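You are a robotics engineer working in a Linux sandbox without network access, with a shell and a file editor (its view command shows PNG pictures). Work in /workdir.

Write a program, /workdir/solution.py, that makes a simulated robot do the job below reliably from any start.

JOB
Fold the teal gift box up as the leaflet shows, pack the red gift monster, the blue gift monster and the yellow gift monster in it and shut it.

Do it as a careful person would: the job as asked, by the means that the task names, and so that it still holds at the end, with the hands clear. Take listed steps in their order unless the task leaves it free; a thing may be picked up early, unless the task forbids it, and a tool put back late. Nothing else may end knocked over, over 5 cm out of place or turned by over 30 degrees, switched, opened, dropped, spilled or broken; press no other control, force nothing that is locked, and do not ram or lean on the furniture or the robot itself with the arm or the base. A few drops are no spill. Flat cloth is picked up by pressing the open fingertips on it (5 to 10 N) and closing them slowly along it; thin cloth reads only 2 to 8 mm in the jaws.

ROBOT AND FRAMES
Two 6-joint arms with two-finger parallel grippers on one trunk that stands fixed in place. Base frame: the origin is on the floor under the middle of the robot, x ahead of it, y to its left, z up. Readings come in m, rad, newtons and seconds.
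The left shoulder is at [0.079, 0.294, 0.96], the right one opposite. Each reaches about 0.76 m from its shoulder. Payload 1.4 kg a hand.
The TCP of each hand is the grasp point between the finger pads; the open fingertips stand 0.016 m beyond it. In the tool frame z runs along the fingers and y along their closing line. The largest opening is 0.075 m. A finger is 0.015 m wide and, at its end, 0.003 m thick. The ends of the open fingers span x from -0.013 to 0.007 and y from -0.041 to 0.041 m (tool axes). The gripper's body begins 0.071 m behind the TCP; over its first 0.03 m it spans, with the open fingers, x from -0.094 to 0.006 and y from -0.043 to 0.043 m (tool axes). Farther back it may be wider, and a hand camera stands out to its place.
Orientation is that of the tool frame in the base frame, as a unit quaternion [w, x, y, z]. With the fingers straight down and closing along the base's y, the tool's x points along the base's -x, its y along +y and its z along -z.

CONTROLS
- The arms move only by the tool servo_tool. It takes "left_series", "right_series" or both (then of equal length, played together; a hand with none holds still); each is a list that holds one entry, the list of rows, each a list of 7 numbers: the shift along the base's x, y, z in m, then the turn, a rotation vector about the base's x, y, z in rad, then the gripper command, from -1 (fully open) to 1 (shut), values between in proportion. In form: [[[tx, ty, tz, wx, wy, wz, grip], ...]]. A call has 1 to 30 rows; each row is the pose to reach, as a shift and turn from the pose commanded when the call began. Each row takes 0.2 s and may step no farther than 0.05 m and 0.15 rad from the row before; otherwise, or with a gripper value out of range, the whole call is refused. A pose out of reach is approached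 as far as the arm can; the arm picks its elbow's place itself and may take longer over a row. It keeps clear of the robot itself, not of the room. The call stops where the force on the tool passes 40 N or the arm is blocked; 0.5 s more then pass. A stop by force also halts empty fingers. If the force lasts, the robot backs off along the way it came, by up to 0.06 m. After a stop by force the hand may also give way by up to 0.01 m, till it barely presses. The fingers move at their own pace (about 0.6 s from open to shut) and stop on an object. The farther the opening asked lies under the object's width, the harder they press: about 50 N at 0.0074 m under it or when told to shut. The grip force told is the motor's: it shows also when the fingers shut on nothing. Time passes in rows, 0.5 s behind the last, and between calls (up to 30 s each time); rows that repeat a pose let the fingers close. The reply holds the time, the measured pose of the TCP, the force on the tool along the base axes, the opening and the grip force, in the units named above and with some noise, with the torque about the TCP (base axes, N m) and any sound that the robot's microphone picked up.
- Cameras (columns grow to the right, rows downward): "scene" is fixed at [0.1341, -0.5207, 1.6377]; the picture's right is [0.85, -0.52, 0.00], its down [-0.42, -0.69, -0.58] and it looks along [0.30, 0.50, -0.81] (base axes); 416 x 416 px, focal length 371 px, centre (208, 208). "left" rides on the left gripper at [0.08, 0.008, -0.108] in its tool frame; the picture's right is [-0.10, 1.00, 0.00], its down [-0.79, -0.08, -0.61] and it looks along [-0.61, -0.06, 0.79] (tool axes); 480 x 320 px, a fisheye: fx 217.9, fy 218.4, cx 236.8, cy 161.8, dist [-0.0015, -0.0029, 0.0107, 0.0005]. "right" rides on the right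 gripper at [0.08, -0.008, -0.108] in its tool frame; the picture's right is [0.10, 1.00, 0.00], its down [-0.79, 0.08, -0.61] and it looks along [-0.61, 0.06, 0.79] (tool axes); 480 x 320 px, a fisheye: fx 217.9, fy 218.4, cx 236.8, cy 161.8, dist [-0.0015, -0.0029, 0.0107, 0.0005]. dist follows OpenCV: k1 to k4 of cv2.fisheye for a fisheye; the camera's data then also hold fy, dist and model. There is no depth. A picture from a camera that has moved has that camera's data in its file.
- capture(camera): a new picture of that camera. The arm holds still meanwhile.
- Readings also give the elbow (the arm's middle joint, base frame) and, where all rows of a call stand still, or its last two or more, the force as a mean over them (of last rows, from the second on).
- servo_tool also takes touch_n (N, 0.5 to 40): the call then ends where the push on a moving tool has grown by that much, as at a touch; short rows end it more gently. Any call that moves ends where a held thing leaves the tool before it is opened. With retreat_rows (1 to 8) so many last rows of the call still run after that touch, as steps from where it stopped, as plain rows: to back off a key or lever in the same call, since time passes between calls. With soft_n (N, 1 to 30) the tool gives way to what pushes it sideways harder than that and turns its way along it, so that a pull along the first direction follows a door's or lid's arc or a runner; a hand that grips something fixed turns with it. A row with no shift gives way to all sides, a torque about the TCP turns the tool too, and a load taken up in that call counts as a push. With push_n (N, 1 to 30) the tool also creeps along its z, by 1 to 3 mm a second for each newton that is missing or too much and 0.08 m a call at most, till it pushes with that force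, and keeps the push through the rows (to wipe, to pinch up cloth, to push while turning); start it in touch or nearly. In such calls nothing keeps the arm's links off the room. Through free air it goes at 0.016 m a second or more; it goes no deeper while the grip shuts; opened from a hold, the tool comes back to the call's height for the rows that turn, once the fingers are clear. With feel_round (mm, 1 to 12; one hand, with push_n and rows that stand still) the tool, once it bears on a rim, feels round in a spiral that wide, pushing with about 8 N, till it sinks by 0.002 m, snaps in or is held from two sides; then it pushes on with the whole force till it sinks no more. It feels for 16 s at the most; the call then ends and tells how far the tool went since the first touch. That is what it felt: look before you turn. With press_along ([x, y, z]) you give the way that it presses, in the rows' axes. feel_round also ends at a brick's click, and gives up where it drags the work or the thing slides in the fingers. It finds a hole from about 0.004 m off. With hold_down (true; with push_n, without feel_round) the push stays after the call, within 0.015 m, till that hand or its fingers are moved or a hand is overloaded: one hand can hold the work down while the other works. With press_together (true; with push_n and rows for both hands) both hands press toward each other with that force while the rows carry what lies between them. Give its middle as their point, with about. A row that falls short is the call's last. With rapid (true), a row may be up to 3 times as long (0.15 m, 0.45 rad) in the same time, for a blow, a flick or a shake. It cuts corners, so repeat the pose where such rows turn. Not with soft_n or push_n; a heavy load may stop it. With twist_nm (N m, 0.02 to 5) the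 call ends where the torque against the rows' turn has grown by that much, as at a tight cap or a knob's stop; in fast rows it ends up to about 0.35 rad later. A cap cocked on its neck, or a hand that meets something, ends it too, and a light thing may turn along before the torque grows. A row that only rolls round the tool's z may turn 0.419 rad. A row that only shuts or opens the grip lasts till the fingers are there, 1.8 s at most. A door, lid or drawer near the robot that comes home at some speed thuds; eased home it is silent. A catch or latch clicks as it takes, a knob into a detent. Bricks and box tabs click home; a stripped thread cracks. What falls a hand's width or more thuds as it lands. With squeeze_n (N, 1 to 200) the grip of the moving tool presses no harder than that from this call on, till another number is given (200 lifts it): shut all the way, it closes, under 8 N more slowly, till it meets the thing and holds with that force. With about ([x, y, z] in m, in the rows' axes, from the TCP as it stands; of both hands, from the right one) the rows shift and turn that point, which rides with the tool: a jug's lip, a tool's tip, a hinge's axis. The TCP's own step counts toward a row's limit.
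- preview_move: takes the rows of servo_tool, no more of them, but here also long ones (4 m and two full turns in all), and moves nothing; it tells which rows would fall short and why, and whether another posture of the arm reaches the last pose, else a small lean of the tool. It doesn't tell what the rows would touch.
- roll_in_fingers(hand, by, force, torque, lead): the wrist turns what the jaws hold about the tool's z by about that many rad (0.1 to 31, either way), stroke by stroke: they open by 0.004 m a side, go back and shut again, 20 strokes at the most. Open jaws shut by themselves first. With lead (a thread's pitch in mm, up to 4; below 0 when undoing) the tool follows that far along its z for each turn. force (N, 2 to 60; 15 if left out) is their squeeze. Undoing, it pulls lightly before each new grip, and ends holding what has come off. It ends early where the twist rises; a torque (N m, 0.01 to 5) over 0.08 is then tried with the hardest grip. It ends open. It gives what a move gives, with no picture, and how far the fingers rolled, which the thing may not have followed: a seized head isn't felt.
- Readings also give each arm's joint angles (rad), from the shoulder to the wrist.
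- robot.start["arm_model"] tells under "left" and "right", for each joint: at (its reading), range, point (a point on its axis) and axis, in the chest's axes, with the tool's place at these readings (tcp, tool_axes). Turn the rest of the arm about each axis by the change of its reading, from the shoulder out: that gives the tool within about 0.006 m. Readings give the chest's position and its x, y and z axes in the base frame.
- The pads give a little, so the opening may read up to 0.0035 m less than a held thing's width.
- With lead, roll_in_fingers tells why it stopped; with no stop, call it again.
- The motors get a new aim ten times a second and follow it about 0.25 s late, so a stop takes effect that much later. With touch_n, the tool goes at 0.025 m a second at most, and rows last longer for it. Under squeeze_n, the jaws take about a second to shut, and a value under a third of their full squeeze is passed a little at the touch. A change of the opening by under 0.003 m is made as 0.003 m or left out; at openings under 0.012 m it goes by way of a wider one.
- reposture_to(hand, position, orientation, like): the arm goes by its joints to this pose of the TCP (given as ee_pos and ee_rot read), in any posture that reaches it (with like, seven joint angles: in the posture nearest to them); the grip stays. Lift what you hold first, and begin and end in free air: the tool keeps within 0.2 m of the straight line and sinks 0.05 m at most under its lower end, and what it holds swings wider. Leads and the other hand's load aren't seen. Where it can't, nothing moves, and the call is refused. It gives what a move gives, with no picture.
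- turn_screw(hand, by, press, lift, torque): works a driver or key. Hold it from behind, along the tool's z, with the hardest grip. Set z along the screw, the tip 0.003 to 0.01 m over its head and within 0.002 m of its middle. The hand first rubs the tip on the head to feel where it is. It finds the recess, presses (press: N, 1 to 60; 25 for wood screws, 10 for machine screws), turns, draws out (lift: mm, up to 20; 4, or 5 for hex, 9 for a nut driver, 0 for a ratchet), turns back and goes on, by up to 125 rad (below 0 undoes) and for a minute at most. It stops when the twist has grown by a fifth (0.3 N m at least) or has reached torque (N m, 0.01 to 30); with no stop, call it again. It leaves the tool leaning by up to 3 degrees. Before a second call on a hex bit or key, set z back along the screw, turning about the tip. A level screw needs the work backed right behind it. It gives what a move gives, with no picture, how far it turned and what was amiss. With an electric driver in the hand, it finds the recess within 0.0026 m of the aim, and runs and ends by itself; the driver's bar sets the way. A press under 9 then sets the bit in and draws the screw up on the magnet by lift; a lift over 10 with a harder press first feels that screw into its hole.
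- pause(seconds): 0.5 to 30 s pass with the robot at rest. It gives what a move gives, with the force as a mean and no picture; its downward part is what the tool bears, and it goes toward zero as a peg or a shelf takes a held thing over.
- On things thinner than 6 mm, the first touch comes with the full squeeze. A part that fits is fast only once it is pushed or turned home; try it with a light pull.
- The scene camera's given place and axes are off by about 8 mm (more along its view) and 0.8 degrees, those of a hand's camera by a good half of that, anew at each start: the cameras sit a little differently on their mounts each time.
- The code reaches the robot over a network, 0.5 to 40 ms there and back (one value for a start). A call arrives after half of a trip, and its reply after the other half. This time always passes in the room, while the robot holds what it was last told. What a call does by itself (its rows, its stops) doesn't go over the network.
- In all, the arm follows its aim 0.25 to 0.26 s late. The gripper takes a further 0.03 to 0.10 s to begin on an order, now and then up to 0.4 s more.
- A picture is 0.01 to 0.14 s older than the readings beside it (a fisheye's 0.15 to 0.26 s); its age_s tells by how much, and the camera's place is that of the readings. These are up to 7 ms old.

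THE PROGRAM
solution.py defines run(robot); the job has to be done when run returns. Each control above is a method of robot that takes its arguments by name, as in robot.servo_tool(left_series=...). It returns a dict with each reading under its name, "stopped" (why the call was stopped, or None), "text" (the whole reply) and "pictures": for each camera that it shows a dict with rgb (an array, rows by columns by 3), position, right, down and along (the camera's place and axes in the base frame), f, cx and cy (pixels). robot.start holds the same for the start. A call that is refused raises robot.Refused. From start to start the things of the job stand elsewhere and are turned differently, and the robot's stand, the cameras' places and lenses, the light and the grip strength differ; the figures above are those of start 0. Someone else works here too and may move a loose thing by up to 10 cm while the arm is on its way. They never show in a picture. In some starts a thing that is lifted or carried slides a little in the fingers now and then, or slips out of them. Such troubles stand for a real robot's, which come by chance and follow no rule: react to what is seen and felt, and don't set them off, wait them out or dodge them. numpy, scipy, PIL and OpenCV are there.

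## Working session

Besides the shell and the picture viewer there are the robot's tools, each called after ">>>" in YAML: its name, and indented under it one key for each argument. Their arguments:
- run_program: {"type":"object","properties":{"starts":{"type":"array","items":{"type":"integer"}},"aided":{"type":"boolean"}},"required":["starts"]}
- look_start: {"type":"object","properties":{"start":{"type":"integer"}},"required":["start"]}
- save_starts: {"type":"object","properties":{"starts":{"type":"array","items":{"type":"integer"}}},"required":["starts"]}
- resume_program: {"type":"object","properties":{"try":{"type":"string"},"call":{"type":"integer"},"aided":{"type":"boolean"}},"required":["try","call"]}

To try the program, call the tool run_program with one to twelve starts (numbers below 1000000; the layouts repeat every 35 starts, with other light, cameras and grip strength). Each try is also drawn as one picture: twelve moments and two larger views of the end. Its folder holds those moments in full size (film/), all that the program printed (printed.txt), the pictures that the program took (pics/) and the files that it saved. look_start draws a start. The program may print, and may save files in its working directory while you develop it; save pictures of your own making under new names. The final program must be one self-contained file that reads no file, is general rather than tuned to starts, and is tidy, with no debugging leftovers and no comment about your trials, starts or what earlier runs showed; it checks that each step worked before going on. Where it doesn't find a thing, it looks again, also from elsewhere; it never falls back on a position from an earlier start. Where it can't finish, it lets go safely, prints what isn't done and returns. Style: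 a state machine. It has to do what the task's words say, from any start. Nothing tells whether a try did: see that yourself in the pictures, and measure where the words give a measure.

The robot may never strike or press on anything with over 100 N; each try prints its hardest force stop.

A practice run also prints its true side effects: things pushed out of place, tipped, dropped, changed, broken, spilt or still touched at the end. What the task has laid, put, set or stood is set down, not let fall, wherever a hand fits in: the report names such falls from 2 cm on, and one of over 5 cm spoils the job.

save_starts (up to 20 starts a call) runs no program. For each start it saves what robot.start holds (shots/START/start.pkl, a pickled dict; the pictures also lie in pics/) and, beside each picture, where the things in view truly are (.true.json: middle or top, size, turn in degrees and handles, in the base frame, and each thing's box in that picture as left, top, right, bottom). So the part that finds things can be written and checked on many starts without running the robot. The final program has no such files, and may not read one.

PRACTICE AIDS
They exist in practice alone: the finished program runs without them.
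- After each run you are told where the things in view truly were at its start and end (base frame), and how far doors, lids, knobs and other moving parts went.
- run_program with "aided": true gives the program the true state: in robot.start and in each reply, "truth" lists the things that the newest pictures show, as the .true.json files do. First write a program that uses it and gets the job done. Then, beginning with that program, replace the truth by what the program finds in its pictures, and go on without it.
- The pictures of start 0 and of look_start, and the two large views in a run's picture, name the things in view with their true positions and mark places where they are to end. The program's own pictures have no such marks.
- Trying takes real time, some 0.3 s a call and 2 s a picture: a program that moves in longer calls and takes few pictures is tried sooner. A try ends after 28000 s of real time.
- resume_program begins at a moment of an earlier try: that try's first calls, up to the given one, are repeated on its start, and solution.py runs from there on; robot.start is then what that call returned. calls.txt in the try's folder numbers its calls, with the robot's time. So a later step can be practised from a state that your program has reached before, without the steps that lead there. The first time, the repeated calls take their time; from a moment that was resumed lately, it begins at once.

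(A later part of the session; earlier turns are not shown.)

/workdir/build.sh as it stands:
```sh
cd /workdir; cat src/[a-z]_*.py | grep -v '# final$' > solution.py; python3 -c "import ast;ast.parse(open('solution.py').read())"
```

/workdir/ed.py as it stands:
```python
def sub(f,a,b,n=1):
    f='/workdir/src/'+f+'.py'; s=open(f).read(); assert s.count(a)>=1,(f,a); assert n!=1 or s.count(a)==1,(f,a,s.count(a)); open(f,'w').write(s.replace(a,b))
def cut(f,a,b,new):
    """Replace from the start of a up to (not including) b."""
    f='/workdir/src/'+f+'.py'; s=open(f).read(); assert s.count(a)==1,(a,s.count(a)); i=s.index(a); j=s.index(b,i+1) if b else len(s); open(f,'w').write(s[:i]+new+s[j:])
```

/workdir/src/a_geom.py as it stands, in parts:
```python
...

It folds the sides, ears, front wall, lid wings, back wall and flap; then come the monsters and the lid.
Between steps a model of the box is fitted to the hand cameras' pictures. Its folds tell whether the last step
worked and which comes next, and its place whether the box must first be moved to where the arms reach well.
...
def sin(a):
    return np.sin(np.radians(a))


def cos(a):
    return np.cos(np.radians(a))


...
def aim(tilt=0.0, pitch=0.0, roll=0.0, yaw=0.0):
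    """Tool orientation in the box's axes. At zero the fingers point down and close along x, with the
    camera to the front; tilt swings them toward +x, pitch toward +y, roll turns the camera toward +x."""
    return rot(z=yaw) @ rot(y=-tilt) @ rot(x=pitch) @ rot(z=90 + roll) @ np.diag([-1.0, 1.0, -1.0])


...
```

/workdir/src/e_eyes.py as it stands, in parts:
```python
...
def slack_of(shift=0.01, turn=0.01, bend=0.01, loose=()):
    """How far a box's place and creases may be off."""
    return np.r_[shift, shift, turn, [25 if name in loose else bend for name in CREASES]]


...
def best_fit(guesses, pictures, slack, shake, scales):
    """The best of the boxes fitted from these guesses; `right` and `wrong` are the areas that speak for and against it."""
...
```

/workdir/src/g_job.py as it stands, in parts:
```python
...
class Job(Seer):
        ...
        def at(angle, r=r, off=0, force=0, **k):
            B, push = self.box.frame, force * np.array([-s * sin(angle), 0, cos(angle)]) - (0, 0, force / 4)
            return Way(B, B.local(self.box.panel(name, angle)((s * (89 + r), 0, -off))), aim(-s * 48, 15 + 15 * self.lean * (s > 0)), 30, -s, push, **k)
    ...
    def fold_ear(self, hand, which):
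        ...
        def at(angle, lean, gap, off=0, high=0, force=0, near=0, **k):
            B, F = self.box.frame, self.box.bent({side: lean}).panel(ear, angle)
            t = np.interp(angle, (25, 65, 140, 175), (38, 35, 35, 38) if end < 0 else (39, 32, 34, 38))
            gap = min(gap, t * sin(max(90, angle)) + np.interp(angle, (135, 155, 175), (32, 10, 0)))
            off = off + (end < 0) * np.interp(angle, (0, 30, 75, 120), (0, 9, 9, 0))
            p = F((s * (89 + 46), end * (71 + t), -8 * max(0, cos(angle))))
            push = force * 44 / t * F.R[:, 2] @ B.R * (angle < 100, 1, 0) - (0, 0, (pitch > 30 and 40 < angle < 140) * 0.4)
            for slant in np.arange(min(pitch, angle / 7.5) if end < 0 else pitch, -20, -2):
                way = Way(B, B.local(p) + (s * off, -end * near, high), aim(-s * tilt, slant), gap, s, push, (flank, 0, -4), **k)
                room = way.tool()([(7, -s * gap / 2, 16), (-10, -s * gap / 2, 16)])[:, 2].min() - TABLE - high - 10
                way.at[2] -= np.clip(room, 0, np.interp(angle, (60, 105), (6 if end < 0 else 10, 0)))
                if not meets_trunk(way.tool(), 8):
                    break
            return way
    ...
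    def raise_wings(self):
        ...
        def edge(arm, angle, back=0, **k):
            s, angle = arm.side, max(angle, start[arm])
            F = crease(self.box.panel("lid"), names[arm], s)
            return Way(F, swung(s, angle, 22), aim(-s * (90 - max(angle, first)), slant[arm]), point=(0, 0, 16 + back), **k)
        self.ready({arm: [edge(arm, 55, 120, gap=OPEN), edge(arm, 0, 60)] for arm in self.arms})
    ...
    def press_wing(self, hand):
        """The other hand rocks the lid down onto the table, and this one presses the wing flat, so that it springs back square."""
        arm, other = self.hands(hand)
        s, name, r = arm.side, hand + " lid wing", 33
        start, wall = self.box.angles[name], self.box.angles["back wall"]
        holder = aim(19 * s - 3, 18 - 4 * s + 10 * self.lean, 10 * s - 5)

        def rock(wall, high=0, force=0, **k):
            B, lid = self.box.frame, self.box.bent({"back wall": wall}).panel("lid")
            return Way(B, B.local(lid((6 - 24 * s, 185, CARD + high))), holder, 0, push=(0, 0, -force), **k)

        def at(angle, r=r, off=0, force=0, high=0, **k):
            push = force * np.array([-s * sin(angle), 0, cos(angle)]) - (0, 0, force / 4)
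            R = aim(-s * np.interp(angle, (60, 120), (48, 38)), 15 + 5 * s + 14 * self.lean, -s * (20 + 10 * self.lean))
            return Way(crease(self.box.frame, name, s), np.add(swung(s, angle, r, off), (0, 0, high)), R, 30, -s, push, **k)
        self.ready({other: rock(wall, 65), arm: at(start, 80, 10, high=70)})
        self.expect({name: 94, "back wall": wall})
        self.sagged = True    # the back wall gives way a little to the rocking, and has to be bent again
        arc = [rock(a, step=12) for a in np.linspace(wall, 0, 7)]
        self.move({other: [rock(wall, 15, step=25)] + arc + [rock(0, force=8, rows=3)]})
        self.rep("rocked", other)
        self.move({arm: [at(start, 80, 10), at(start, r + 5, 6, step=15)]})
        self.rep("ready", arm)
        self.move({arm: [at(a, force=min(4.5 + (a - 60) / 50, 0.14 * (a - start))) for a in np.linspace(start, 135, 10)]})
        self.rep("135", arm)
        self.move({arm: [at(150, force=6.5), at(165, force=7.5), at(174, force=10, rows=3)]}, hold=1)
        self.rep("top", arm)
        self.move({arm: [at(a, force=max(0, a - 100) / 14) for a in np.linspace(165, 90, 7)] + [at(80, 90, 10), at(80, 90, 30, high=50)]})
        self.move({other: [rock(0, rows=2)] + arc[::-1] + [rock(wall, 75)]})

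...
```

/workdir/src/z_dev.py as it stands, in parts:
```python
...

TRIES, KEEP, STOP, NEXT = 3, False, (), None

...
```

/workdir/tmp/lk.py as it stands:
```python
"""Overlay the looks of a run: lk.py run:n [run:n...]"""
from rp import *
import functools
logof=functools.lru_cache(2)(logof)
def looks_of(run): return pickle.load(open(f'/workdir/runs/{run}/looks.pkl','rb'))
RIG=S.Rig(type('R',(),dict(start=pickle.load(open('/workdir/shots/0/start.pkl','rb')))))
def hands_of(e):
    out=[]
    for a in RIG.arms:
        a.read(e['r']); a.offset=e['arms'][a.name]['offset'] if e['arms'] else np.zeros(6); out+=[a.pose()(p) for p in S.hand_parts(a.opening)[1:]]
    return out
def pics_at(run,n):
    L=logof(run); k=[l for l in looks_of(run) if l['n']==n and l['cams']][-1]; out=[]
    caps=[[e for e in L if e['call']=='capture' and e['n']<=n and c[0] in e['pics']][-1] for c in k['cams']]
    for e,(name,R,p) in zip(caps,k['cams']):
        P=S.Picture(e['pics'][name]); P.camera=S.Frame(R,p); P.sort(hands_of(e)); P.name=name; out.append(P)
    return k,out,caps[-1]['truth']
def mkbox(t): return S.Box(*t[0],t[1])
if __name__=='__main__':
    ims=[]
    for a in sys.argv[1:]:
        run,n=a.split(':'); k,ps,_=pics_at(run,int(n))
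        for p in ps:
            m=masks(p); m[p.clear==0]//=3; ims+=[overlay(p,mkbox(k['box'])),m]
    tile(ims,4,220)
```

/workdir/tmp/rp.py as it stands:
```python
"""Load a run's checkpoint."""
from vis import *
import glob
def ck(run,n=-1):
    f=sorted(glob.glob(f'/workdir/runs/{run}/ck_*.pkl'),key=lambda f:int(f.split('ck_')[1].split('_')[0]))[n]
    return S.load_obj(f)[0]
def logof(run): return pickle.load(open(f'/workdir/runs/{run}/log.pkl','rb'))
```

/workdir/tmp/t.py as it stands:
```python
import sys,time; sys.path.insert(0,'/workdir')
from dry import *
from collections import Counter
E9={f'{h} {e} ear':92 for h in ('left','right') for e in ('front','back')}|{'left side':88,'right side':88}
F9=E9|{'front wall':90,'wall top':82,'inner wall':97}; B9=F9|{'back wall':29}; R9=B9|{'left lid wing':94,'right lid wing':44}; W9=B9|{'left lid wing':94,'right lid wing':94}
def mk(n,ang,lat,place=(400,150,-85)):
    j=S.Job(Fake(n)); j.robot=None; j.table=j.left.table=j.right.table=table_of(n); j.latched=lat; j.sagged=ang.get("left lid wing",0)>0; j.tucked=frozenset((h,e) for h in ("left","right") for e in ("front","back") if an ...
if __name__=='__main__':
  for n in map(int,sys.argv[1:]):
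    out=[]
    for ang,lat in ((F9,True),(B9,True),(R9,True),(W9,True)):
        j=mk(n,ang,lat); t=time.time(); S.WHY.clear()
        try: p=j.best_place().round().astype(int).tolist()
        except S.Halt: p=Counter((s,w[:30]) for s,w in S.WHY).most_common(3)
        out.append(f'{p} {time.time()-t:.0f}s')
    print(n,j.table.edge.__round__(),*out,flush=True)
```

```bash
cd /workdir/tmp; sed -i 's/P.sort(hands_of(e));/P.sort(hands_of(e),TAB(run) if MASK[0] else None);/; s/^def looks_of/MASK=[True]\nTAB=functools.lru_cache(2)(lambda run: ck(run).table)\ndef looks_of/' lk.py; cat > lk2.py <<'EOF'
from lk import *
import time
for run in sys.argv[1:]:
  for l in looks_of(run):
    if l['tag'] not in('look','ready') or not l['cams'] or l['before'][1]['left lid wing']<60: continue
    out=[]
    for m in False,True:
        MASK[0]=m; t0=time.time()
        k,ps,truth=pics_at(run,l['n'])
        dt=time.time()-t0
        if l['tag']=='look':
            how=S.slack_of(10,4,2.5,l['loose']),(0.8,0.2),S.MIDDLE
            box=S.best_fit([mkbox(l['hoped']),mkbox(l['before'])],ps,*how)
        else: box=S.best_fit([mkbox(l['before'])],ps,S.slack_of(2,.7,1.5),(0.8,0.2),S.NARROW)
        out.append(f"{box.right:6.0f} {box.wrong:5.0f} BW {box.angles['back wall']:4.0f} LID {box.angles['lid']:4.0f} FL {box.angles['lid flap']:4.0f} {dt:.2f}")
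    print(run,l['n'],l['tag'].ljust(5),' | '.join(out),'| true',*[round(truth[n]['now']) for n in('back wall','lid','lid flap')],flush=True)
EOF
python3 lk2.py 103_start133 103_start137
```

```text
103_start133 347 ready  35743  1907 BW   27 LID   -3 FL   19 0.14 |  33279   158 BW   27 LID   -2 FL   20 0.06 | true 26 0 0
103_start133 356 look   97461  2877 BW   25 LID   -2 FL   20 0.02 |  92115     0 BW   25 LID   -2 FL   20 0.05 | true 26 0 0
103_start133 360 ready  36007  2557 BW   26 LID   -2 FL   29 0.02 |  33584   269 BW   27 LID   -2 FL   29 0.05 | true 26 0 0
103_start133 372 look   81692  3416 BW   24 LID   -0 FL   29 0.02 |  77861     7 BW   25 LID   -0 FL   29 0.05 | true 26 0 0
103_start133 376 ready  32085   448 BW   27 LID   -3 FL   29 0.01 |  31641    70 BW   27 LID   -3 FL   29 0.03 | true 26 0 0
103_start133 383 look  102567   107 BW   27 LID   -4 FL   26 0.01 | 102575    99 BW   27 LID   -4 FL   26 0.05 | true 27 -1 0
103_start133 387 ready  30978    84 BW   27 LID   -4 FL   26 0.01 |  30552    80 BW   27 LID   -4 FL   26 0.03 | true 27 -1 0
103_start133 394 look  101119    72 BW   35 LID   -5 FL   23 0.02 | 101180    59 BW   35 LID   -5 FL   23 0.05 | true 33 0 0
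103_start133 397 ready  27621  1797 BW   36 LID   -4 FL   23 0.01 |  22670    79 BW   36 LID   -4 FL   23 0.03 | true 33 0 0
103_start133 404 look  102774    33 BW   36 LID   -5 FL   21 0.02 | 102804    31 BW   35 LID   -5 FL   21 0.05 | true 33 0 0
103_start133 407 ready  27197  1491 BW   37 LID   -4 FL   21 0.01 |  22111    27 BW   37 LID   -4 FL   21 0.03 | true 33 0 0
103_start133 415 look   98517    17 BW   32 LID    0 FL   65 0.02 |  98517    17 BW   32 LID    0 FL   65 0.06 | true 32 0 61
103_start133 431 look   34781  1789 BW   32 LID    0 FL   65 0.01 |  33145     0 BW   32 LID    0 FL   65 0.03 | true 32 0 61
103_start133 459 look   37179   357 BW   31 LID    1 FL   65 0.01 |  35640     0 BW   31 LID    1 FL   65 0.03 | true 32 0 61
103_start133 469 look   90157    78 BW   31 LID    1 FL   66 0.02 |  90173    75 BW   31 LID    0 FL   66 0.05 | true 32 0 61
103_start133 485 look   35421  2263 BW   31 LID    0 FL   66 0.01 |  33999   224 BW   31 LID    0 FL   66 0.04 | true 32 0 61
103_start133 495 look   85457   540 BW   31 LID    1 FL   64 0.02 |  85460   540 BW   31 LID    1 FL   64 0.06 | true 32 0 61
103_start133 499 ready  34167   498 BW   31 LID    2 FL   65 0.02 |  28472   408 BW   31 LID    2 FL   65 0.05 | true 32 0 61
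103_start133 514 look   48121     2 BW   89 LID   94 FL   85 0.01 |  48121     2 BW   89 LID   94 FL   85 0.06 | true 88 95 85
103_start137 349 ready  32951   394 BW   26 LID   -0 FL   28 0.13 |  32850   394 BW   26 LID   -0 FL   28 0.03 | true 26 0 1
103_start137 358 look   95112  2244 BW   25 LID   -1 FL   28 0.02 |  90968     0 BW   25 LID   -0 FL   28 0.05 | true 26 -1 1
103_start137 362 ready  42524  1103 BW   26 LID    0 FL   28 0.02 |  40105   265 BW   26 LID    0 FL   28 0.05 | true 26 -1 1
103_start137 374 look   85299  2708 BW   25 LID    0 FL   27 0.02 |  82665     9 BW   25 LID    0 FL   27 0.05 | true 26 0 1
103_start137 378 ready  42196  1037 BW   25 LID    1 FL   27 0.01 |  39636   249 BW   25 LID    1 FL   27 0.05 | true 26 0 1
103_start137 390 look   85831  2631 BW   25 LID   -1 FL   27 0.02 |  83063     7 BW   25 LID   -1 FL   27 0.05 | true 26 -1 1
103_start137 394 ready  33511    31 BW   25 LID   -1 FL   26 0.01 |  33511    31 BW   25 LID   -1 FL   26 0.03 | true 26 -1 1
103_start137 403 look   95202  2252 BW   25 LID   -0 FL   26 0.02 |  91233     0 BW   25 LID   -0 FL   26 0.06 | true 26 -1 1
103_start137 407 ready  35778  2309 BW   25 LID   -0 FL   30 0.02 |  33808   349 BW   25 LID   -1 FL   30 0.05 | true 26 -1 1
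103_start137 416 look   95978  2382 BW   25 LID   -1 FL   30 0.02 |  91996     0 BW   25 LID   -0 FL   30 0.06 | true 26 -1 1
103_start137 420 ready  34017   489 BW   25 LID   -1 FL   30 0.01 |  33637    60 BW   24 LID   -1 FL   30 0.03 | true 26 -1 1
103_start137 427 look   94998  1645 BW   25 LID   -1 FL   30 0.02 |  90220     0 BW   25 LID   -1 FL   30 0.06 | true 26 -1 1
```

```bash
cd /workdir/tmp; sed -i "s/l\['before'\]\[1\]\['left lid wing'\]<60/l['hoped'][1]['back wall']<20 or l['before'][1]['left lid wing']>=60/" lk2.py; python3 lk2.py 103_start133 103_start137 103_start130 103_start117
```

```text
103_start133 288 look  115827     0 BW   31 LID   -1 FL   -0 0.09 | 115817     0 BW   31 LID   -1 FL   -1 0.05 | true 30 0 0
103_start133 292 ready  36890     4 BW   31 LID   -1 FL   -0 0.01 |  36918     4 BW   31 LID   -1 FL   -0 0.03 | true 30 0 0
103_start133 301 look  103654  2565 BW   30 LID   -2 FL   -0 0.02 |  97332     0 BW   30 LID   -2 FL   -0 0.05 | true 29 -1 0
103_start133 305 ready  33612   469 BW   29 LID   -1 FL   19 0.02 |  27253     5 BW   30 LID   -1 FL   19 0.05 | true 29 -1 0
103_start133 314 look   85601  3509 BW   26 LID   -2 FL   18 0.02 |  82464     0 BW   26 LID   -2 FL   18 0.05 | true 26 0 0
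103_start133 318 ready  41578  2264 BW   28 LID   -3 FL   15 0.01 |  36659     5 BW   28 LID   -3 FL   15 0.05 | true 26 0 0
103_start133 327 look   99434  3030 BW   26 LID   -4 FL   15 0.02 |  94148     0 BW   27 LID   -3 FL   15 0.05 | true 26 0 0
103_start133 331 ready  39879  2144 BW   27 LID   -2 FL   13 0.02 |  34603   104 BW   27 LID   -2 FL   14 0.05 | true 26 0 0
103_start133 343 look   85292  3301 BW   26 LID   -2 FL   13 0.01 |  81195     0 BW   26 LID   -2 FL   13 0.06 | true 26 0 0
103_start133 445 look   93504  4840 BW   32 LID    1 FL   64 0.01 |  93481  4822 BW   32 LID    1 FL   64 0.05 | true 32 0 61
103_start137 305 look  115739     0 BW   30 LID   -1 FL    0 0.08 | 115739     0 BW   30 LID   -1 FL    0 0.07 | true 30 0 1
103_start137 309 ready  35913    33 BW   30 LID   -1 FL    0 0.01 |  35929    34 BW   30 LID   -1 FL    0 0.03 | true 30 0 1
103_start137 318 look  101335  2424 BW   29 LID   -1 FL    0 0.02 |  96972     0 BW   29 LID   -1 FL    0 0.05 | true 29 -1 1
103_start137 322 ready  30876   400 BW   28 LID    1 FL   30 0.01 |  24163    86 BW   28 LID    1 FL   30 0.05 | true 29 -1 1
103_start137 329 look   84699  1173 BW   26 LID   -0 FL   29 0.02 |  83170     0 BW   26 LID   -0 FL   30 0.05 | true 27 -1 1
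103_start137 333 ready  47303  1043 BW   26 LID   -1 FL   29 0.02 |  45491   125 BW   26 LID   -1 FL   29 0.05 | true 27 -1 1
103_start137 345 look   84089  1718 BW   26 LID   -1 FL   29 0.02 |  81617     0 BW   26 LID   -0 FL   29 0.05 | true 26 0 1
103_start130 322 look  116458     0 BW   30 LID   -1 FL    0 0.19 | 116459     0 BW   30 LID   -1 FL    0 0.04 | true 29 0 0
103_start130 326 ready  37074    12 BW   30 LID   -1 FL    0 0.01 |  37098    13 BW   30 LID   -1 FL    0 0.02 | true 29 0 0
103_start130 335 look  102664  2303 BW   29 LID   -2 FL    0 0.01 |  96086     0 BW   29 LID   -1 FL    0 0.04 | true 28 -1 0
103_start130 339 ready  32926  1515 BW   28 LID    1 FL   20 0.01 |  27235    15 BW   28 LID    0 FL   20 0.04 | true 28 -1 0
103_start130 346 look   84653  1540 BW   25 LID    1 FL   19 0.01 |  80253     0 BW   25 LID    1 FL   19 0.04 | true 26 0 0
103_start130 350 ready  46724   842 BW   26 LID   -0 FL   18 0.01 |  43488    33 BW   26 LID    0 FL   18 0.04 | true 26 0 0
103_start130 362 look   83369  2781 BW   26 LID   -1 FL   18 0.01 |  78464     0 BW   26 LID   -1 FL   18 0.04 | true 26 -1 0
103_start117 249 look  115903     0 BW   31 LID   -1 FL    1 0.09 | 115901     0 BW   31 LID   -1 FL    1 0.04 | true 30 0 0
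103_start117 253 ready  38604     8 BW   31 LID   -1 FL    1 0.01 |  38627    16 BW   31 LID   -1 FL    1 0.02 | true 30 0 0
103_start117 262 look  105386  2101 BW   30 LID   -2 FL    1 0.02 | 102762     0 BW   30 LID   -2 FL    1 0.04 | true 29 0 0
103_start117 266 ready  34422   100 BW   29 LID   -2 FL    9 0.01 |  31181    37 BW   29 LID   -2 FL    9 0.03 | true 29 0 0
103_start117 273 look   91161  1246 BW   30 LID   -1 FL    8 0.01 |  89723     2 BW   30 LID   -1 FL    8 0.04 | true 29 0 0
103_start117 277 ready  35003    25 BW   29 LID   -2 FL    7 0.02 |  31424    20 BW   29 LID   -2 FL    7 0.04 | true 29 0 0
103_start117 284 look   91279  1290 BW   30 LID   -2 FL    6 0.01 |  89809     0 BW   30 LID   -2 FL    7 0.03 | true 29 0 0
103_start117 288 ready  34921   386 BW   30 LID   -2 FL    6 0.01 |  34908   386 BW   30 LID   -2 FL    6 0.02 | true 29 0 0
103_start117 297 look  104228  1969 BW   29 LID   -2 FL    6 0.01 | 101716     0 BW   29 LID   -2 FL    6 0.03 | true 29 0 0
103_start117 301 ready  35128   502 BW   29 LID   -2 FL    5 0.01 |  31886    42 BW   29 LID   -2 FL    5 0.03 | true 29 0 0
103_start117 308 look   92631   885 BW   30 LID   -2 FL    5 0.01 |  91477     0 BW   29 LID   -2 FL    5 0.03 | true 29 0 0
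103_start117 312 ready  35107   457 BW   30 LID   -2 FL    5 0.01 |  34914   457 BW   30 LID   -2 FL    5 0.02 | true 29 0 0
103_start117 321 look  104028  1982 BW   29 LID   -1 FL    5 0.02 | 100934     3 BW   29 LID   -2 FL    5 0.03 | true 29 -1 0
```

```bash
cd /workdir; cat > /tmp/e2.py <<'EOF'
import sys; sys.path.insert(0,'/workdir')
from ed import *
sub('g_job','''slant[arm]), point=(0, 0, 16 + back), **k)''','''slant[arm]), point=(0, 0, 16 + back), margin=-3 if self.robot else 3, **k)''')
sub('g_job','''        s, name, r = arm.side, hand + " lid wing", 33
''','''        s, name, r = arm.side, hand + " lid wing", 37 if self.tries["press_wing", hand] in (2, 6) else 33
''')
sub('g_job','''            push = force * np.array([-s * sin(angle), 0, cos(angle)]) - (0, 0, force / 4)
            R = aim(-s * np.interp''','''            push = force * np.array([-s * sin(angle), 0, cos(angle) - np.interp(angle, (100, 135), (0.08, 0.25))])
            R = aim(-s * np.interp''')
sub('g_job','''[at(start, 80, 10), at(start, r + 5, 6, step=15)]''','''[at(start, 80, 12), at(start, r + 2, 12, step=15)]''')
EOF
python3 /tmp/e2.py; sh build.sh; cat s.sh x.sh; grep -n "goal\|^==\|HALT\|ODD" runs/103_start123/out.txt | cut -c1-220 | head -70; ls runs/103_start137 | head -60
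```

```text
#!/bin/sh
# summary of a run: the chain of states, with halts
for d in /workdir/runs/$1*; do echo "#### $(basename $d)"; grep -E "^==|HALT|ODD|Error" $d/out.txt | grep -vE "ODD [0-9]+ stopped|HALT.*cut short \((left|right) hand out" | sed -E "s/the move was cut short \(stopped in //; s/the force on the tool passed its limit at/F/; s/\(the readings.*//; s/hand out of reach, approached as far as the arm can': .row [0-9]+//; s/\{'heard': 'click, click'\}/cc/; s/ \(hand on some.*//" | awk '/^== END/{print "\n" $0;next} /^==/{sub(/^== /,""); sub(/ after call /,"@"); sub(/ t=.*/,""); gsub(/ left/,"L"); gsub(/ right/,"R"); gsub(/ front/,"f"); gsub(/ back/,"b"); printf "%s ",$0; next} {sub(/^ +/,""); sub(/^(HALT|ODD) /,""); printf "[%s] ", substr($0,1,80)}' | sed 's/turn_ear/tE/g; s/fold_ear/fE/g; s/press_side/pS/g; s/raise_wing/rW/g; s/press_wing/pW/g; s/survey@0 //; s/raise_sides/sides/g; s/tip_forward/tip/g; s/front_wall/FW/g; s/back_wall/BW/g; s/lid_flap/LF/g; s/pack //g; s/ real=.*box/ box/' | cut -c1-${2:-1500}; done
#!/bin/sh
# only what is unusual in each run: halts, repeated states, the end
python3 - "$@" <<'P'
import sys,glob,re,collections
for d in sorted(glob.glob('/workdir/runs/'+sys.argv[1]+'*')):
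    T=open(d+'/out.txt').read().split('\n'); seen=collections.Counter(); out=[]
    for l in T:
        m=re.match(r'== (.*) after call (\d+)',l)
        if m and not l.startswith('== END'):
            seen[m[1]]+=1
            if seen[m[1]]>1 and m[1] not in('push','drag') and not (m[1].startswith('press_side') and seen[m[1]]==2) or m[1] in('seat','press_lid'): out.append(f'{m[1]}@{m[2]}')
        if 'HALT' in l or 'Error' in l: out.append('['+re.sub(r'the move was cut short |the force on the tool passed its limit at|\(the readings.*|hand out of reach, approached as far as the arm can','',l.strip()[5:])[:90]+']')
        if l.startswith('== END'): out.append(re.sub(r"== | after call| real.*cpu| box.*?(?=BW)| LS=.*|[(',)]",' ',l))
    print(d[-8:],f"push{seen['push']} drag{seen['drag']}",*out)
P
1:== survey after call 0 t=0.0
9:== push after call 24 t=24.4
11: 29 down [104 135   0] [-26.  -1.   7.] -> [ 446.  266. -100.] goal [428 220 -83]: L tip(126 139 7) err(3 -5 7) F(0 2 -8) g0.0 | box [415 253 741] -105 t0 
14:== push after call 35 t=71.1
16: 40 down [ -92 -135    0] [47.  6. 16.] -> [438. 214. -84.] goal [428 220 -83]: L tip(-106 -155 5) err(1 -4 5) F(-0 0 -3) g0.0 | box [420 272 742] -98 t0 
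19:== study after call 46 t=90.2
29:== raise_sides after call 62 t=109.7
45:== press_side left after call 87 t=149.3
56:== press_side right after call 105 t=173.8
67:== turn_ear left front after call 123 t=197.6
72:== fold_ear left front after call 135 t=218.0
79:== fold_ear left back after call 149 t=237.2
86:== turn_ear right front after call 164 t=257.3
91:== fold_ear right front after call 176 t=277.6
98:== fold_ear right back after call 191 t=296.8
100:   ODD 196 stopped in row 5 (right hand): the force on the tool passed its limit at 40 N (the readings are from after the stop); the commanded pose is now the me
101:   HALT 196 the move was cut short (stopped in row 5 (right hand): the force on the tool passed its limit at 40 N (the readings are from after the stop); the commanded pose is now the measured one) 
103:== fold_ear right back after call 205 t=310.2
110:== drag after call 220 t=330.8
115:== fold_ear right back after call 232 t=350.6
122:== drag after call 248 t=371.5
127:== fold_ear right back after call 259 t=388.4
128:== END ('fold_ear', 'right', 'back') after call 259 t=388.4 real=1006 cpu=109 box [368 167 742] -69 t0 LS=92 LFE=93 LBE=91 RS=92 RFE=91 RBE=18
calls.txt
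ck_102_165.10.pkl
ck_115_185.30.pkl
ck_119_188.20.pkl
ck_132_208.10.pkl
ck_136_211.00.pkl
ck_144_227.30.pkl
ck_148_230.80.pkl
ck_162_250.50.pkl
ck_166_253.60.pkl
ck_178_271.50.pkl
ck_182_274.40.pkl
ck_190_291.20.pkl
ck_194_294.50.pkl
ck_204_309.60.pkl
ck_208_312.40.pkl
ck_219_329.70.pkl
ck_223_332.90.pkl
ck_234_349.30.pkl
ck_238_352.40.pkl
ck_245_366.30.pkl
ck_249_370.00.pkl
ck_256_388.50.pkl
ck_260_393.50.pkl
ck_279_434.30.pkl
ck_283_439.00.pkl
ck_290_455.00.pkl
ck_294_459.90.pkl
ck_301_477.20.pkl
ck_305_481.20.pkl
ck_312_499.60.pkl
ck_318_505.40.pkl
ck_325_519.40.pkl
ck_329_522.70.pkl
ck_339_542.30.pkl
ck_345_547.10.pkl
ck_352_560.10.pkl
ck_358_565.70.pkl
ck_368_585.30.pkl
ck_374_590.40.pkl
ck_384_609.80.pkl
ck_390_614.70.pkl
ck_397_629.10.pkl
ck_403_634.80.pkl
ck_410_642.90.pkl
ck_416_647.90.pkl
ck_423_661.50.pkl
ck_427_665.10.pkl
ck_73_121.10.pkl
ck_77_126.10.pkl
ck_98_162.20.pkl
film
film.png
log.pkl
looks.pkl
out.txt
pics
printed.txt
solution.py
```

```bash
cd /workdir; sed -n 86,128p runs/103_start123/out.txt | cut -c1-250; for r in 137 140; do echo; awk '/^== fold_ear right back/{p=1} /^== tip_forward/{p=0} p' runs/103_start$r/out.txt | cut -c1-250; done
```

```text
== turn_ear right front after call 164 t=257.3
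168 READY [ 21.  -15.8  -2.5] 82159 527 LBE:96/91 RS:91/87 | 
169 taken (60, 12, 0): R tip(115 -107 26) err(4 -5 -3) F(-1 1 -3) g2.2 | box [431 236 743] -82 t1 FW=2 LS=91 LFE=93 LBE=91 RS=88 RFE=-36 RBE=-37
170 turned: R tip(59 -93 31) err(-1 -2 -1) F(1 0 1) g2.2 | box [431 236 741] -82 t0 LS=90 LFE=93 LBE=91 RS=84 RFE=58 RBE=-37
176 LOOK [ 19.9 -14.5  -2.9] 125152 0 LS:95/90 LBE:96/91 RS:91/84 | box [431 235 741] -82 t0 LS=90 LFE=93 LBE=91 RS=84 RFE=20 RBE=-37
== fold_ear right front after call 176 t=277.6
180 READY [ 20.3 -16.5  -3.2] 82094 515 LBE:96/91 RS:91/84 | 
182 beside: R tip(107 -120 21) err(2 -3 3) F(-0 0 2) g29.9 | box [432 234 741] -82 t0 LS=90 LFE=93 LBE=91 RS=84 RFE=20 RBE=-37
183 begun: R tip(89 -113 29) err(-9 3 9) F(-1 1 -2) g55.9 | box [432 234 741] -82 t0 LS=90 LFE=93 LBE=91 RS=85 RFE=46 RBE=-37
184 swept: R tip(80 -60 30) err(-14 10 8) F(2 1 -1) g57.3 | box [432 234 741] -82 t0 LS=90 LFE=93 LBE=91 RS=86 RFE=116 RBE=-37
185 pinched: R tip(96 -57 33) err(1 -0 9) F(-2 1 -2) g6.6 | box [432 234 742] -83 t0 LS=89 LFE=93 LBE=91 RS=79 RFE=172 RBE=-37
191 LOOK [ 20.3 -16.5  -2.2] 123101 0 LS:94/89 LBE:95/91 | box [432 233 741] -83 t0 LS=89 LFE=93 LBE=91 RS=90 RFE=91 RBE=-36
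== fold_ear right back after call 191 t=296.8
195 READY [ 21.1 -16.1  -2.4] 55738 396 LS:94/89 | 
   ODD 196 stopped in row 5 (right hand): the force on the tool passed its limit at 40 N (the readings are from after the stop); the commanded pose is now the me
   HALT 196 the move was cut short (stopped in row 5 (right hand): the force on the tool passed its limit at 40 N (the readings are from after the stop); the commanded pose is now the measured one) 
205 LOOK [ 22.8 -16.1  -2. ] 90316 0 LS:94/89 | box [432 234 741] -83 t0 LS=89 LFE=93 LBE=91 RS=91 RFE=91 RBE=-34
== fold_ear right back after call 205 t=310.2
209 READY [ 22.3 -16.7  -2.2] 53956 434 LS:93/89 | 
211 beside: R tip(153 105 22) err(1 -5 1) F(3 -3 5) g30.4 | box [433 232 741] -82 t0 LS=89 LFE=93 LBE=91 RS=91 RFE=91 RBE=-34
212 begun: R tip(82 98 21) err(-4 -12 -4) F(-2 1 -2) g56.4 | box [433 232 741] -82 t0 LS=89 LFE=93 LBE=91 RS=92 RFE=91 RBE=4
213 swept: R tip(93 54 19) err(2 -12 -8) F(-2 2 -3) g56.3 | box [433 232 741] -82 t0 LS=89 LFE=93 LBE=91 RS=92 RFE=91 RBE=4
214 pinched: R tip(103 46 24) err(1 -5 -9) F(1 -1 2) g2.9 | box [433 232 741] -83 t0 LS=89 LFE=93 LBE=91 RS=67 RFE=91 RBE=4
220 LOOK [ 25.  -16.3  -2.1] 83778 0 LBE:95/91 | box [433 231 742] -83 t0 LS=88 LFE=93 LBE=91 RS=92 RFE=91 RBE=4
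== drag after call 220 t=330.8
224 READY [ 25.1 -16.4  -2. ] 48020 404 LBE:95/91 | 
225 taken (-1, 0, 0, 1) -> [413. 145. -63.]: L tip(-89 -5 23) err(-1 -4 -4) F(0 1 1) g2.0 | box [434 230 741] -82 t0 LS=92 LFE=93 LBE=91 RS=92 RFE=91 RBE=4
227 dragged: L tip(-17 -84 25) err(-1 -0 -1) F(-0 1 1) g2.0 | box [396 164 744] -60 t1 LS=92 LFE=93 LBE=91 RS=92 RFE=91 RBE=4
232 LOOK [ 20.2 -12.7  -2.3] 108794 0 LBE:96/91 | box [396 164 742] -60 t0 LS=92 LFE=93 LBE=91 RS=92 RFE=91 RBE=4?
== fold_ear right back after call 232 t=350.6
236 READY [ 19.7 -14.8  -2.4] 51565 985 LBE:96/91 | 
239 beside: R tip(118 104 15) err(1 -5 -6) F(1 -1 2) g29.6 | box [400 161 741] -60 t0 LS=84 LFE=93 LBE=91 RS=92 RFE=91 RBE=4
240 begun: R tip(76 108 30) err(-10 -2 4) F(0 -0 -1) g56.6 | box [400 161 741] -60 t0 LS=84 LFE=93 LBE=91 RS=87 RFE=91 RBE=57
241 swept: R tip(86 54 19) err(-4 -11 -8) F(-0 1 -1) g55.9 | box [400 161 741] -60 t0 LS=84 LFE=93 LBE=91 RS=88 RFE=91 RBE=18
242 pinched: R tip(106 45 28) err(4 -6 -5) F(-0 -0 1) g2.0 | box [400 160 741] -60 t0 LS=84 LFE=93 LBE=91 RS=67 RFE=91 RBE=18
248 LOOK [ 19.2 -14.3  -2.4] 91563 0 LS:92/84 LBE:95/91 | box [400 160 741] -60 t0 LS=84 LFE=93? LBE=91 RS=92 RFE=91 RBE=18
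== drag after call 248 t=371.5
252 READY [ 19.8 -12.   -2.2] 47799 405 LS:92/84 LBE:95/91 | 
253 taken (-1, 0, 0, 1) -> [383. 145. -73.]: L tip(-90 -5 23) err(-2 -5 -4) F(0 1 3) g2.0 | box [399 164 742] -60 t0 LS=92 LFE=93 LBE=91 RS=92 RFE=91 RBE=18
254 dragged: L tip(-106 -16 25) err(-3 0 -1) F(0 -0 0) g2.0 | box [368 167 743] -69 t1 LS=92 LFE=93 LBE=91 RS=92 RFE=91 RBE=18
259 LOOK [ 19.3 -13.   -2.7] 104309 0 LBE:96/91 | box [368 167 742] -69 t0 LS=92 LFE=93 LBE=91 RS=92 RFE=91 RBE=18
== fold_ear right back after call 259 t=388.4
== END ('fold_ear', 'right', 'back') after call 259 t=388.4 real=1006 cpu=109 box [368 167 742] -69 t0 LS=92 LFE=93 LBE=91 RS=92 RFE=91 RBE=18

== fold_ear right back after call 208 t=312.4
212 READY [-1.4 -6.9 -1.9] 56832 644  | 
214 beside: R tip(157 110 22) err(-0 1 2) F(0 -0 0) g30.1 | box [376 215 741] -83 t0 LS=87 LFE=94 LBE=91 RS=88 RFE=91 RBE=-34
215 begun: R tip(81 99 18) err(-6 -10 -6) F(-0 -0 -0) g56.0 | box [376 215 741] -83 t0 LS=87 LFE=94 LBE=91 RS=86 RFE=91 RBE=-14
216 swept: R tip(93 50 17) err(2 -14 -10) F(-1 0 -0) g56.3 | box [376 215 741] -83 t0 LS=87 LFE=94 LBE=91 RS=86 RFE=91 RBE=-14
217 pinched: R tip(102 44 26) err(3 -6 -6) F(-1 1 -0) g3.1 | box [376 214 741] -83 t0 LS=87 LFE=94 LBE=91 RS=70 RFE=91 RBE=-13
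223 LOOK [ 0.8 -6.5 -1.7] 86923 0 LS:92/87 | box [376 214 741] -83 t0 LS=87 LFE=94 LBE=91 RS=90 RFE=91 RBE=-14
== fold_ear right back after call 223 t=332.9
227 READY [-1.3 -6.5 -1.9] 55709 660  | 
229 beside: R tip(133 111 23) err(-1 3 2) F(-0 0 -0) g29.9 | box [378 212 741] -83 t0 LS=87 LFE=94 LBE=91 RS=90 RFE=91 RBE=-14
230 begun: R tip(80 106 26) err(-6 -3 2) F(0 -2 0) g55.8 | box [378 211 741] -83 t0 LS=87 LFE=94 LBE=91 RS=88 RFE=91 RBE=68
231 swept: R tip(88 56 24) err(-2 -9 -4) F(-0 0 -1) g56.0 | box [378 211 741] -83 t0 LS=87 LFE=94 LBE=91 RS=90 RFE=91 RBE=145
232 pinched: R tip(100 48 27) err(0 -2 -6) F(1 -1 2) g6.7 | box [377 210 741] -84 t0 LS=87 LFE=94 LBE=91 RS=67 RFE=91 RBE=172
238 LOOK [ 0.6 -5.8 -1. ] 88887 99 LS:91/87 RBE:100/92 | box [377 210 741] -84 t0 LS=87 LFE=94 LBE=91 RS=91 RFE=91 RBE=92
== drag after call 238 t=352.4
242 READY [ 0.2 -4.4 -1.2] 46559 636 LS:91/87 RBE:100/92 | 
243 taken (-1, 0, 0, 1) -> [413. 145. -94.]: L tip(-87 -4 24) err(1 -4 -3) F(-0 0 3) g2.2 | box [377 208 741] -84 t0 LS=91 LFE=94 LBE=91 RS=91 RFE=91 RBE=92
244 dragged: L tip(-27 40 24) err(-1 -4 -2) F(0 0 2) g2.2 | box [415 154 742] -93 t0 LS=92 LFE=94 LBE=91 RS=91 RFE=91 RBE=92
249 LOOK [-1.5 -8.  -1.1] 96310 40 RBE:100/92 | box [415 154 742] -93 t0 LS=92 LFE=94 LBE=91 RS=91 RFE=91 RBE=92

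== fold_ear right back after call 216 t=364.5
220 READY [2.2 7.5 0.5] 55045 471 LS:97/89 | 
222 beside: R tip(157 111 23) err(0 2 3) F(0 0 -0) g30.0 | box [424 160 741] -87 t0 LS=89 LFE=93 LBE=91 RS=92 RFE=94 RBE=-41
223 begun: R tip(81 100 18) err(-5 -9 -6) F(1 -2 2) g56.0 | box [424 160 741] -87 t0 LS=89 LFE=93 LBE=91 RS=90 RFE=94 RBE=-15
224 swept: R tip(94 51 17) err(3 -13 -11) F(-1 1 -2) g56.0 | box [424 160 741] -87 t0 LS=89 LFE=93 LBE=91 RS=90 RFE=94 RBE=-15
225 pinched: R tip(100 42 23) err(1 -8 -10) F(2 -1 3) g2.9 | box [424 160 741] -88 t0 LS=89 LFE=93 LBE=91 RS=70 RFE=94 RBE=-13
231 LOOK [4.1 7.9 1.6] 87009 0 LS:98/88 LBE:95/91 | box [424 160 741] -88 t0 LS=88 LFE=93 LBE=91 RS=92 RFE=94 RBE=-16
== fold_ear right back after call 231 t=384.7
235 READY [2.4 7.5 1.4] 54604 446 LS:97/88 | 
237 beside: R tip(135 108 22) err(-0 -1 2) F(-0 1 -1) g29.9 | box [425 157 741] -88 t0 LS=88 LFE=93 LBE=91 RS=92 RFE=94 RBE=-16
238 begun: R tip(77 103 26) err(-9 -6 2) F(1 -1 -0) g56.6 | box [425 157 741] -88 t0 LS=88 LFE=93 LBE=91 RS=87 RFE=94 RBE=71
239 swept: R tip(86 55 25) err(-4 -10 -3) F(-0 1 -2) g55.6 | box [425 157 741] -88 t0 LS=88 LFE=93 LBE=91 RS=91 RFE=94 RBE=144
240 pinched: R tip(101 48 26) err(2 -2 -7) F(1 -1 2) g6.8 | box [424 156 741] -88 t0 LS=88 LFE=93 LBE=91 RS=68 RFE=94 RBE=172
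246 LOOK [4.4 7.8 0.9] 88541 217 LS:95/88 LBE:95/91 RS:96/92 RBE:101/92 | box [424 156 741] -88 t0 LS=88 LFE=93 LBE=91 RS=92 RFE=94 RBE=92
== drag after call 246 t=404.5
250 READY [ 3.  10.1  0.5] 45565 486 LS:95/88 LBE:95/91 RBE:101/92 | 
251 taken (-1, 0, 0, 1) -> [473. 145. -84.]: L tip(-86 -3 22) err(1 -3 -4) F(-0 0 2) g2.6 | box [422 153 741] -89 t0 LS=92 LFE=93 LBE=91 RS=92 RFE=93 RBE=92
252 dragged: L tip(-68 34 27) err(-2 -5 1) F(0 1 1) g2.2 | box [466 140 744] -87 t2 LS=92 LFE=93 LBE=91 RS=92 RFE=93 RBE=92
257 LOOK [4.9 8.7 1.3] 95284 194 LS:99/92 LBE:96/91 RBE:102/92 | box [466 140 742] -87 t0 LS=92 LFE=93 LBE=91 RS=92 RFE=93 RBE=92
```

```bash
cd /workdir; for d in runs/09[5-9]_* runs/10[0-3]_*; do [ -f $d/out.txt ] && awk -v d=$(basename $d) '/^== fold_ear right back/{p=1;n++} /^== [dt]/{p=0} p&&/beside|begun/{ if($0~/beside/){match($0,/box \[[^]]*\] -?[0-9]+/); b=substr($0,RSTART,RLENGTH); match($0,/RBE=-?[0-9]+/); e0=substr($0,RSTART,RLENGTH); match($0,/R tip\([^)]*\) err\([^)]*\)/); t0=substr($0,RSTART,RLENGTH)} else {match($0,/R tip\([^)]*\) err\([^)]*\)/); t=substr($0,RSTART,RLENGTH); match($0,/RBE=-?[0-9]+/); print d,n,b,e0,t0,"->",t,substr($0,RSTART,RLENGTH)} }' $d/out.txt; done | grep RBE= | cut -c1-200
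```

```text
097_start70 1 box [445 192 741] -96 RBE=-11 R tip(133 111 22) err(-2 3 2) -> R tip(82 105 25) err(-5 -4 1) RBE=66
097_start71 1 box [424 113 741] -95 RBE=-41 R tip(159 105 16) err(2 -3 -4) -> R tip(83 103 21) err(-4 -5 -3) RBE=67
097_start72 1 box [409 135 741] -83 RBE=-41 R tip(158 111 24) err(0 2 3) -> R tip(82 105 24) err(-4 -4 0) RBE=65
097_start73 1 box [438 131 741] -91 RBE=-33 R tip(163 111 22) err(3 2 2) -> R tip(81 109 26) err(-5 -0 2) RBE=62
097_start74 1 box [433 138 741] -80 RBE=-32 R tip(156 113 23) err(-1 4 3) -> R tip(81 103 23) err(-5 -6 -1) RBE=67
097_start75 1 box [436 155 741] -75 RBE=-36 R tip(157 107 20) err(-0 -2 -0) -> R tip(81 107 27) err(-6 -2 2) RBE=66
097_start76 1 box [446 133 741] -85 RBE=-35 R tip(156 110 23) err(-2 1 3) -> R tip(77 105 26) err(-9 -4 2) RBE=68
097_start77 1 box [451 125 741] -81 RBE=-37 R tip(159 110 23) err(1 1 3) -> R tip(80 102 25) err(-7 -6 1) RBE=73
097_start78 1 box [434 152 741] -74 RBE=-38 R tip(158 109 24) err(-2 -0 4) -> R tip(80 103 24) err(-7 -5 0) RBE=74
097_start79 1 box [396 149 741] -76 RBE=-40 R tip(164 105 11) err(2 -3 -8) -> R tip(85 103 21) err(-2 -6 -3) RBE=66
097_start80 1 box [424 144 741] -77 RBE=-38 R tip(157 114 25) err(-1 5 5) -> R tip(80 104 24) err(-7 -4 -0) RBE=71
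097_start81 1 box [398 142 741] -80 RBE=-40 R tip(162 109 19) err(0 0 -1) -> R tip(102 121 27) err(14 12 3) RBE=-47
097_start81 2 box [397 137 741] -83 RBE=-50 R tip(163 110 22) err(-1 2 2) -> R tip(84 108 24) err(-2 -1 -0) RBE=65
099_start82 1 box [443 115 741] -76 RBE=-40 R tip(156 109 20) err(-1 0 -0) -> R tip(78 103 25) err(-9 -5 1) RBE=70
099_start83 1 box [429 136 741] -84 RBE=-37 R tip(160 110 22) err(-0 1 2) -> R tip(81 104 23) err(-6 -5 -1) RBE=68
099_start84 1 box [448 134 741] -89 RBE=-40 R tip(158 109 20) err(0 0 0) -> R tip(83 106 27) err(-4 -3 3) RBE=65
099_start85 1 box [429 101 741] -92 RBE=-42 R tip(164 106 13) err(3 -3 -6) -> R tip(87 106 21) err(0 -3 -3) RBE=62
099_start86 1 box [427 106 741] -88 RBE=-41 R tip(162 108 19) err(0 -1 -1) -> R tip(83 105 25) err(-3 -4 1) RBE=64
099_start87 1 box [435 102 741] -88 RBE=-38 R tip(160 110 24) err(-2 1 4) -> R tip(79 107 25) err(-7 -2 1) RBE=62
099_start88 1 box [350 187 741] -81 RBE=-38 R tip(152 109 25) err(-1 0 4) -> R tip(80 106 28) err(-7 -3 4) RBE=60
099_start89 2 box [437 131 741] -63 RBE=-30 R tip(148 115 26) err(-1 5 4) -> R tip(79 105 25) err(-7 -5 -1) RBE=72
099_start90 1 box [418 129 741] -87 RBE=-35 R tip(160 110 23) err(0 1 3) -> R tip(81 106 27) err(-6 -3 3) RBE=63
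099_start91 1 box [424 141 741] -82 RBE=-38 R tip(155 106 19) err(-1 -3 -2) -> R tip(83 102 20) err(-4 -6 -4) RBE=69
099_start92 1 box [428 130 741] -70 RBE=-37 R tip(156 111 23) err(-2 1 2) -> R tip(79 106 26) err(-7 -4 0) RBE=70
099_start93 1 box [442 145 741] -86 RBE=-32 R tip(159 109 19) err(0 0 -0) -> R tip(82 105 24) err(-5 -4 -0) RBE=68
100_start100 1 box [417 146 741] -87 RBE=-38 R tip(154 111 24) err(-1 2 4) -> R tip(81 101 18) err(-6 -7 -6) RBE=-11
100_start100 2 box [418 143 741] -87 RBE=-11 R tip(134 109 23) err(-0 1 3) -> R tip(75 107 34) err(-12 -2 10) RBE=60
100_start100 3 box [418 148 741] -71 RBE=19 R tip(122 107 19) err(2 -1 -1) -> R tip(72 107 32) err(-14 -2 8) RBE=61
100_start101 2 box [437 116 741] -71 RBE=-38 R tip(155 108 14) err(-2 -2 -6) -> R tip(77 105 27) err(-9 -4 1) RBE=70
100_start102 1 box [387 233 741] -77 RBE=-9 R tip(131 110 23) err(-1 2 3) -> R tip(81 104 24) err(-6 -5 -0) RBE=70
100_start103 2 box [444 145 741] -89 RBE=-37 R tip(156 106 21) err(-1 -2 1) -> R tip(85 106 23) err(-1 -3 -1) RBE=59
100_start104 1 box [403 115 741] -81 RBE=-42 R tip(161 109 23) err(0 0 3) -> R tip(82 106 27) err(-5 -3 3) RBE=63
100_start105 1 box [455 206 741] -89 RBE=-38 R tip(160 110 23) err(-0 0 2) -> R tip(79 107 29) err(-7 -3 3) RBE=60
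100_start94 1 box [424 102 741] -79 RBE=-41 R tip(157 112 23) err(-1 3 2) -> R tip(80 103 23) err(-7 -6 -1) RBE=71
100_start95 1 box [397 135 741] -87 RBE=-37 R tip(157 109 20) err(-1 1 0) -> R tip(79 106 26) err(-8 -3 2) RBE=62
100_start96 1 box [399 112 741] -56 RBE=-37 R tip(158 111 23) err(1 1 2) -> R tip(78 104 25) err(-8 -5 -1) RBE=71
100_start97 1 box [407 148 741] -87 RBE=-36 R tip(158 111 19) err(-2 2 -1) -> R tip(81 101 24) err(-5 -8 -0) RBE=78
100_start98 1 box [386 181 741] -83 RBE=-38 R tip(159 109 21) err(-0 -0 1) -> R tip(80 103 24) err(-7 -6 0) RBE=69
100_start99 1 box [434 144 741] -86 RBE=-38 R tip(162 103 17) err(2 -5 -3) -> R tip(81 106 23) err(-5 -2 -1) RBE=69
103_start112 1 box [447 124 741] -72 RBE=-26 R tip(147 107 15) err(-1 -1 -5) -> R tip(82 102 22) err(-4 -6 -2) RBE=75
103_start117 1 box [443 127 741] -76 RBE=-40 R tip(157 113 24) err(-0 4 4) -> R tip(84 102 20) err(-2 -7 -4) RBE=70
103_start123 2 box [433 232 741] -82 RBE=-34 R tip(153 105 22) err(1 -5 1) -> R tip(82 98 21) err(-4 -12 -4) RBE=4
103_start123 3 box [400 161 741] -60 RBE=4 R tip(118 104 15) err(1 -5 -6) -> R tip(76 108 30) err(-10 -2 4) RBE=57
103_start124 1 box [427 147 741] -71 RBE=-33 R tip(157 108 16) err(0 -1 -4) -> R tip(80 104 23) err(-6 -4 -1) RBE=72
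103_start130 1 box [402 115 741] -75 RBE=-34 R tip(154 112 21) err(-1 3 1) -> R tip(82 103 25) err(-4 -5 1) RBE=69
103_start133 1 box [398 186 741] -71 RBE=-40 R tip(156 106 23) err(-1 -3 3) -> R tip(77 102 25) err(-10 -6 1) RBE=72
103_start134 1 box [438 133 741] -82 RBE=-36 R tip(157 109 21) err(-1 -0 1) -> R tip(79 103 24) err(-7 -6 0) RBE=72
103_start137 1 box [376 215 741] -83 RBE=-34 R tip(157 110 22) err(-0 1 2) -> R tip(81 99 18) err(-6 -10 -6) RBE=-14
103_start137 2 box [378 212 741] -83 RBE=-14 R tip(133 111 23) err(-1 3 2) -> R tip(80 106 26) err(-6 -3 2) RBE=68
103_start140 1 box [424 160 741] -87 RBE=-41 R tip(157 111 23) err(0 2 3) -> R tip(81 100 18) err(-5 -9 -6) RBE=-15
103_start140 2 box [425 157 741] -88 RBE=-16 R tip(135 108 22) err(-0 -1 2) -> R tip(77 103 26) err(-9 -6 2) RBE=71
103_start145 1 box [435 149 741] -80 RBE=-39 R tip(155 113 25) err(-2 4 4) -> R tip(81 105 25) err(-6 -4 1) RBE=68
```

```bash
cd /workdir; cat > /tmp/e3.py <<'EOF'
import sys; sys.path.insert(0,'/workdir')
from ed import *
sub('g_job','''np.interp(angle, (60, 105), (6 if end < 0 else 10, 0)))''','''np.interp(angle, (60, 105), (6 if end < 0 else 14 if pitch > 30 else 10, 0)))''')
sub('a_geom','''It folds the sides, ears, front wall, lid wings, back wall and flap; then come the monsters and the lid.
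''','''It follows the leaflet: sides, ears, front wall, back wall, the lid's wings and flap; then the monsters and the lid.
''')
EOF
python3 /tmp/e3.py; grep -n "^TRIES" src/z_dev.py; sed -i 's/^TRIES, KEEP, STOP, NEXT = 3,/TRIES, KEEP, STOP, NEXT = 8,/' src/z_dev.py; sh build.sh; sed -n 80,110p src/z_dev.py; cd tmp; time python3 t.py 0 7 18 12 32 26 31 2>&1 | tail -30; df -h /workdir | tail -1
```

```text
101:TRIES, KEEP, STOP, NEXT = 3, False, (), None
    else:
        job, state = Job(tap), ("survey",)
    tap.job = job; job.st = st; tries = {}
    job.sagged = getattr(job, 'sagged', False)
    try:
        while state[0] not in ('done', 'give_up') and state[0] not in STOP:
            key = tap.tag = ' '.join(str(x) for x in state); tries[key] = tries.get(key, 0) + 1
            if state[0] != 'inspect':
                print(f'== {key} after call {tap.n} t={tap.last.get("time")}')
                if tries[key] > TRIES + 8 * (state[0] in ('push', 'drag')): break
            state = job.advance(state)
            if job.tries['inspect',] > 1: break
            if not job.sightings or KEEP:
                job.robot = None; save_obj((job, state, tap.n, tap.truth), f'ck_{tap.n}_{tap.last["time"]:.2f}.pkl'); job.robot = tap
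        print(f'== END {state} after call {tap.n} t={tap.last.get("time")} real={time.time() - t0:.0f} cpu={time.process_time():.0f}', tap.state())
    except Exception:
        print(traceback.format_exc()[-700:]); print(tap.n, tap.state())
    finally:
        pickle.dump(tap.log, open('log.pkl', 'wb')); pickle.dump(tap.looks, open('looks.pkl', 'wb'))


TRIES, KEEP, STOP, NEXT = 8, False, (), None


class _P(pickle.Pickler):
    def persistent_id(s, o): return o.__name__ if isinstance(o, type) and globals().get(o.__name__) is o and o.__name__ != 'Rotation' else None
class _U(pickle.Unpickler):
    def persistent_load(s, n): return globals()[n]
def save_obj(o, f):
    with open(f, 'wb') as h: _P(h).dump(o)
def load_obj(f): return _U(open(f, 'rb')).load()
0 335 [445, 70, 10] 2s [385, 170, -90] 15s [385, 280, -100] 21s [460, 100, -10] 15s
7 325 [430, 55, 0] 2s [370, 140, -90] 7s [370, 130, -90] 2s [430, 55, 0] 8s
18 190 [385, 115, 0] 1s [295, 185, -80] 13s [280, 190, -70] 26s [400, 130, -10] 12s
12 190 [400, 55, 0] 1s [340, 140, -90] 6s [340, 130, -80] 2s [400, 55, -10] 10s
32 190 [430, 55, 10] 1s [340, 170, -100] 2s [340, 175, -90] 1s [445, 55, 0] 4s
26 110 [400, 55, 0] 1s [340, 125, -90] 1s [340, 130, -90] 1s [400, 55, -10] 10s
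31 190 [400, 55, 0] 1s [340, 125, -90] 1s [325, 130, -100] 7s [400, 55, -10] 10s
/dev/vda        252G   12G   70G  15% /
real	3m3.763s
user	3m0.680s
sys	0m0.161s
```

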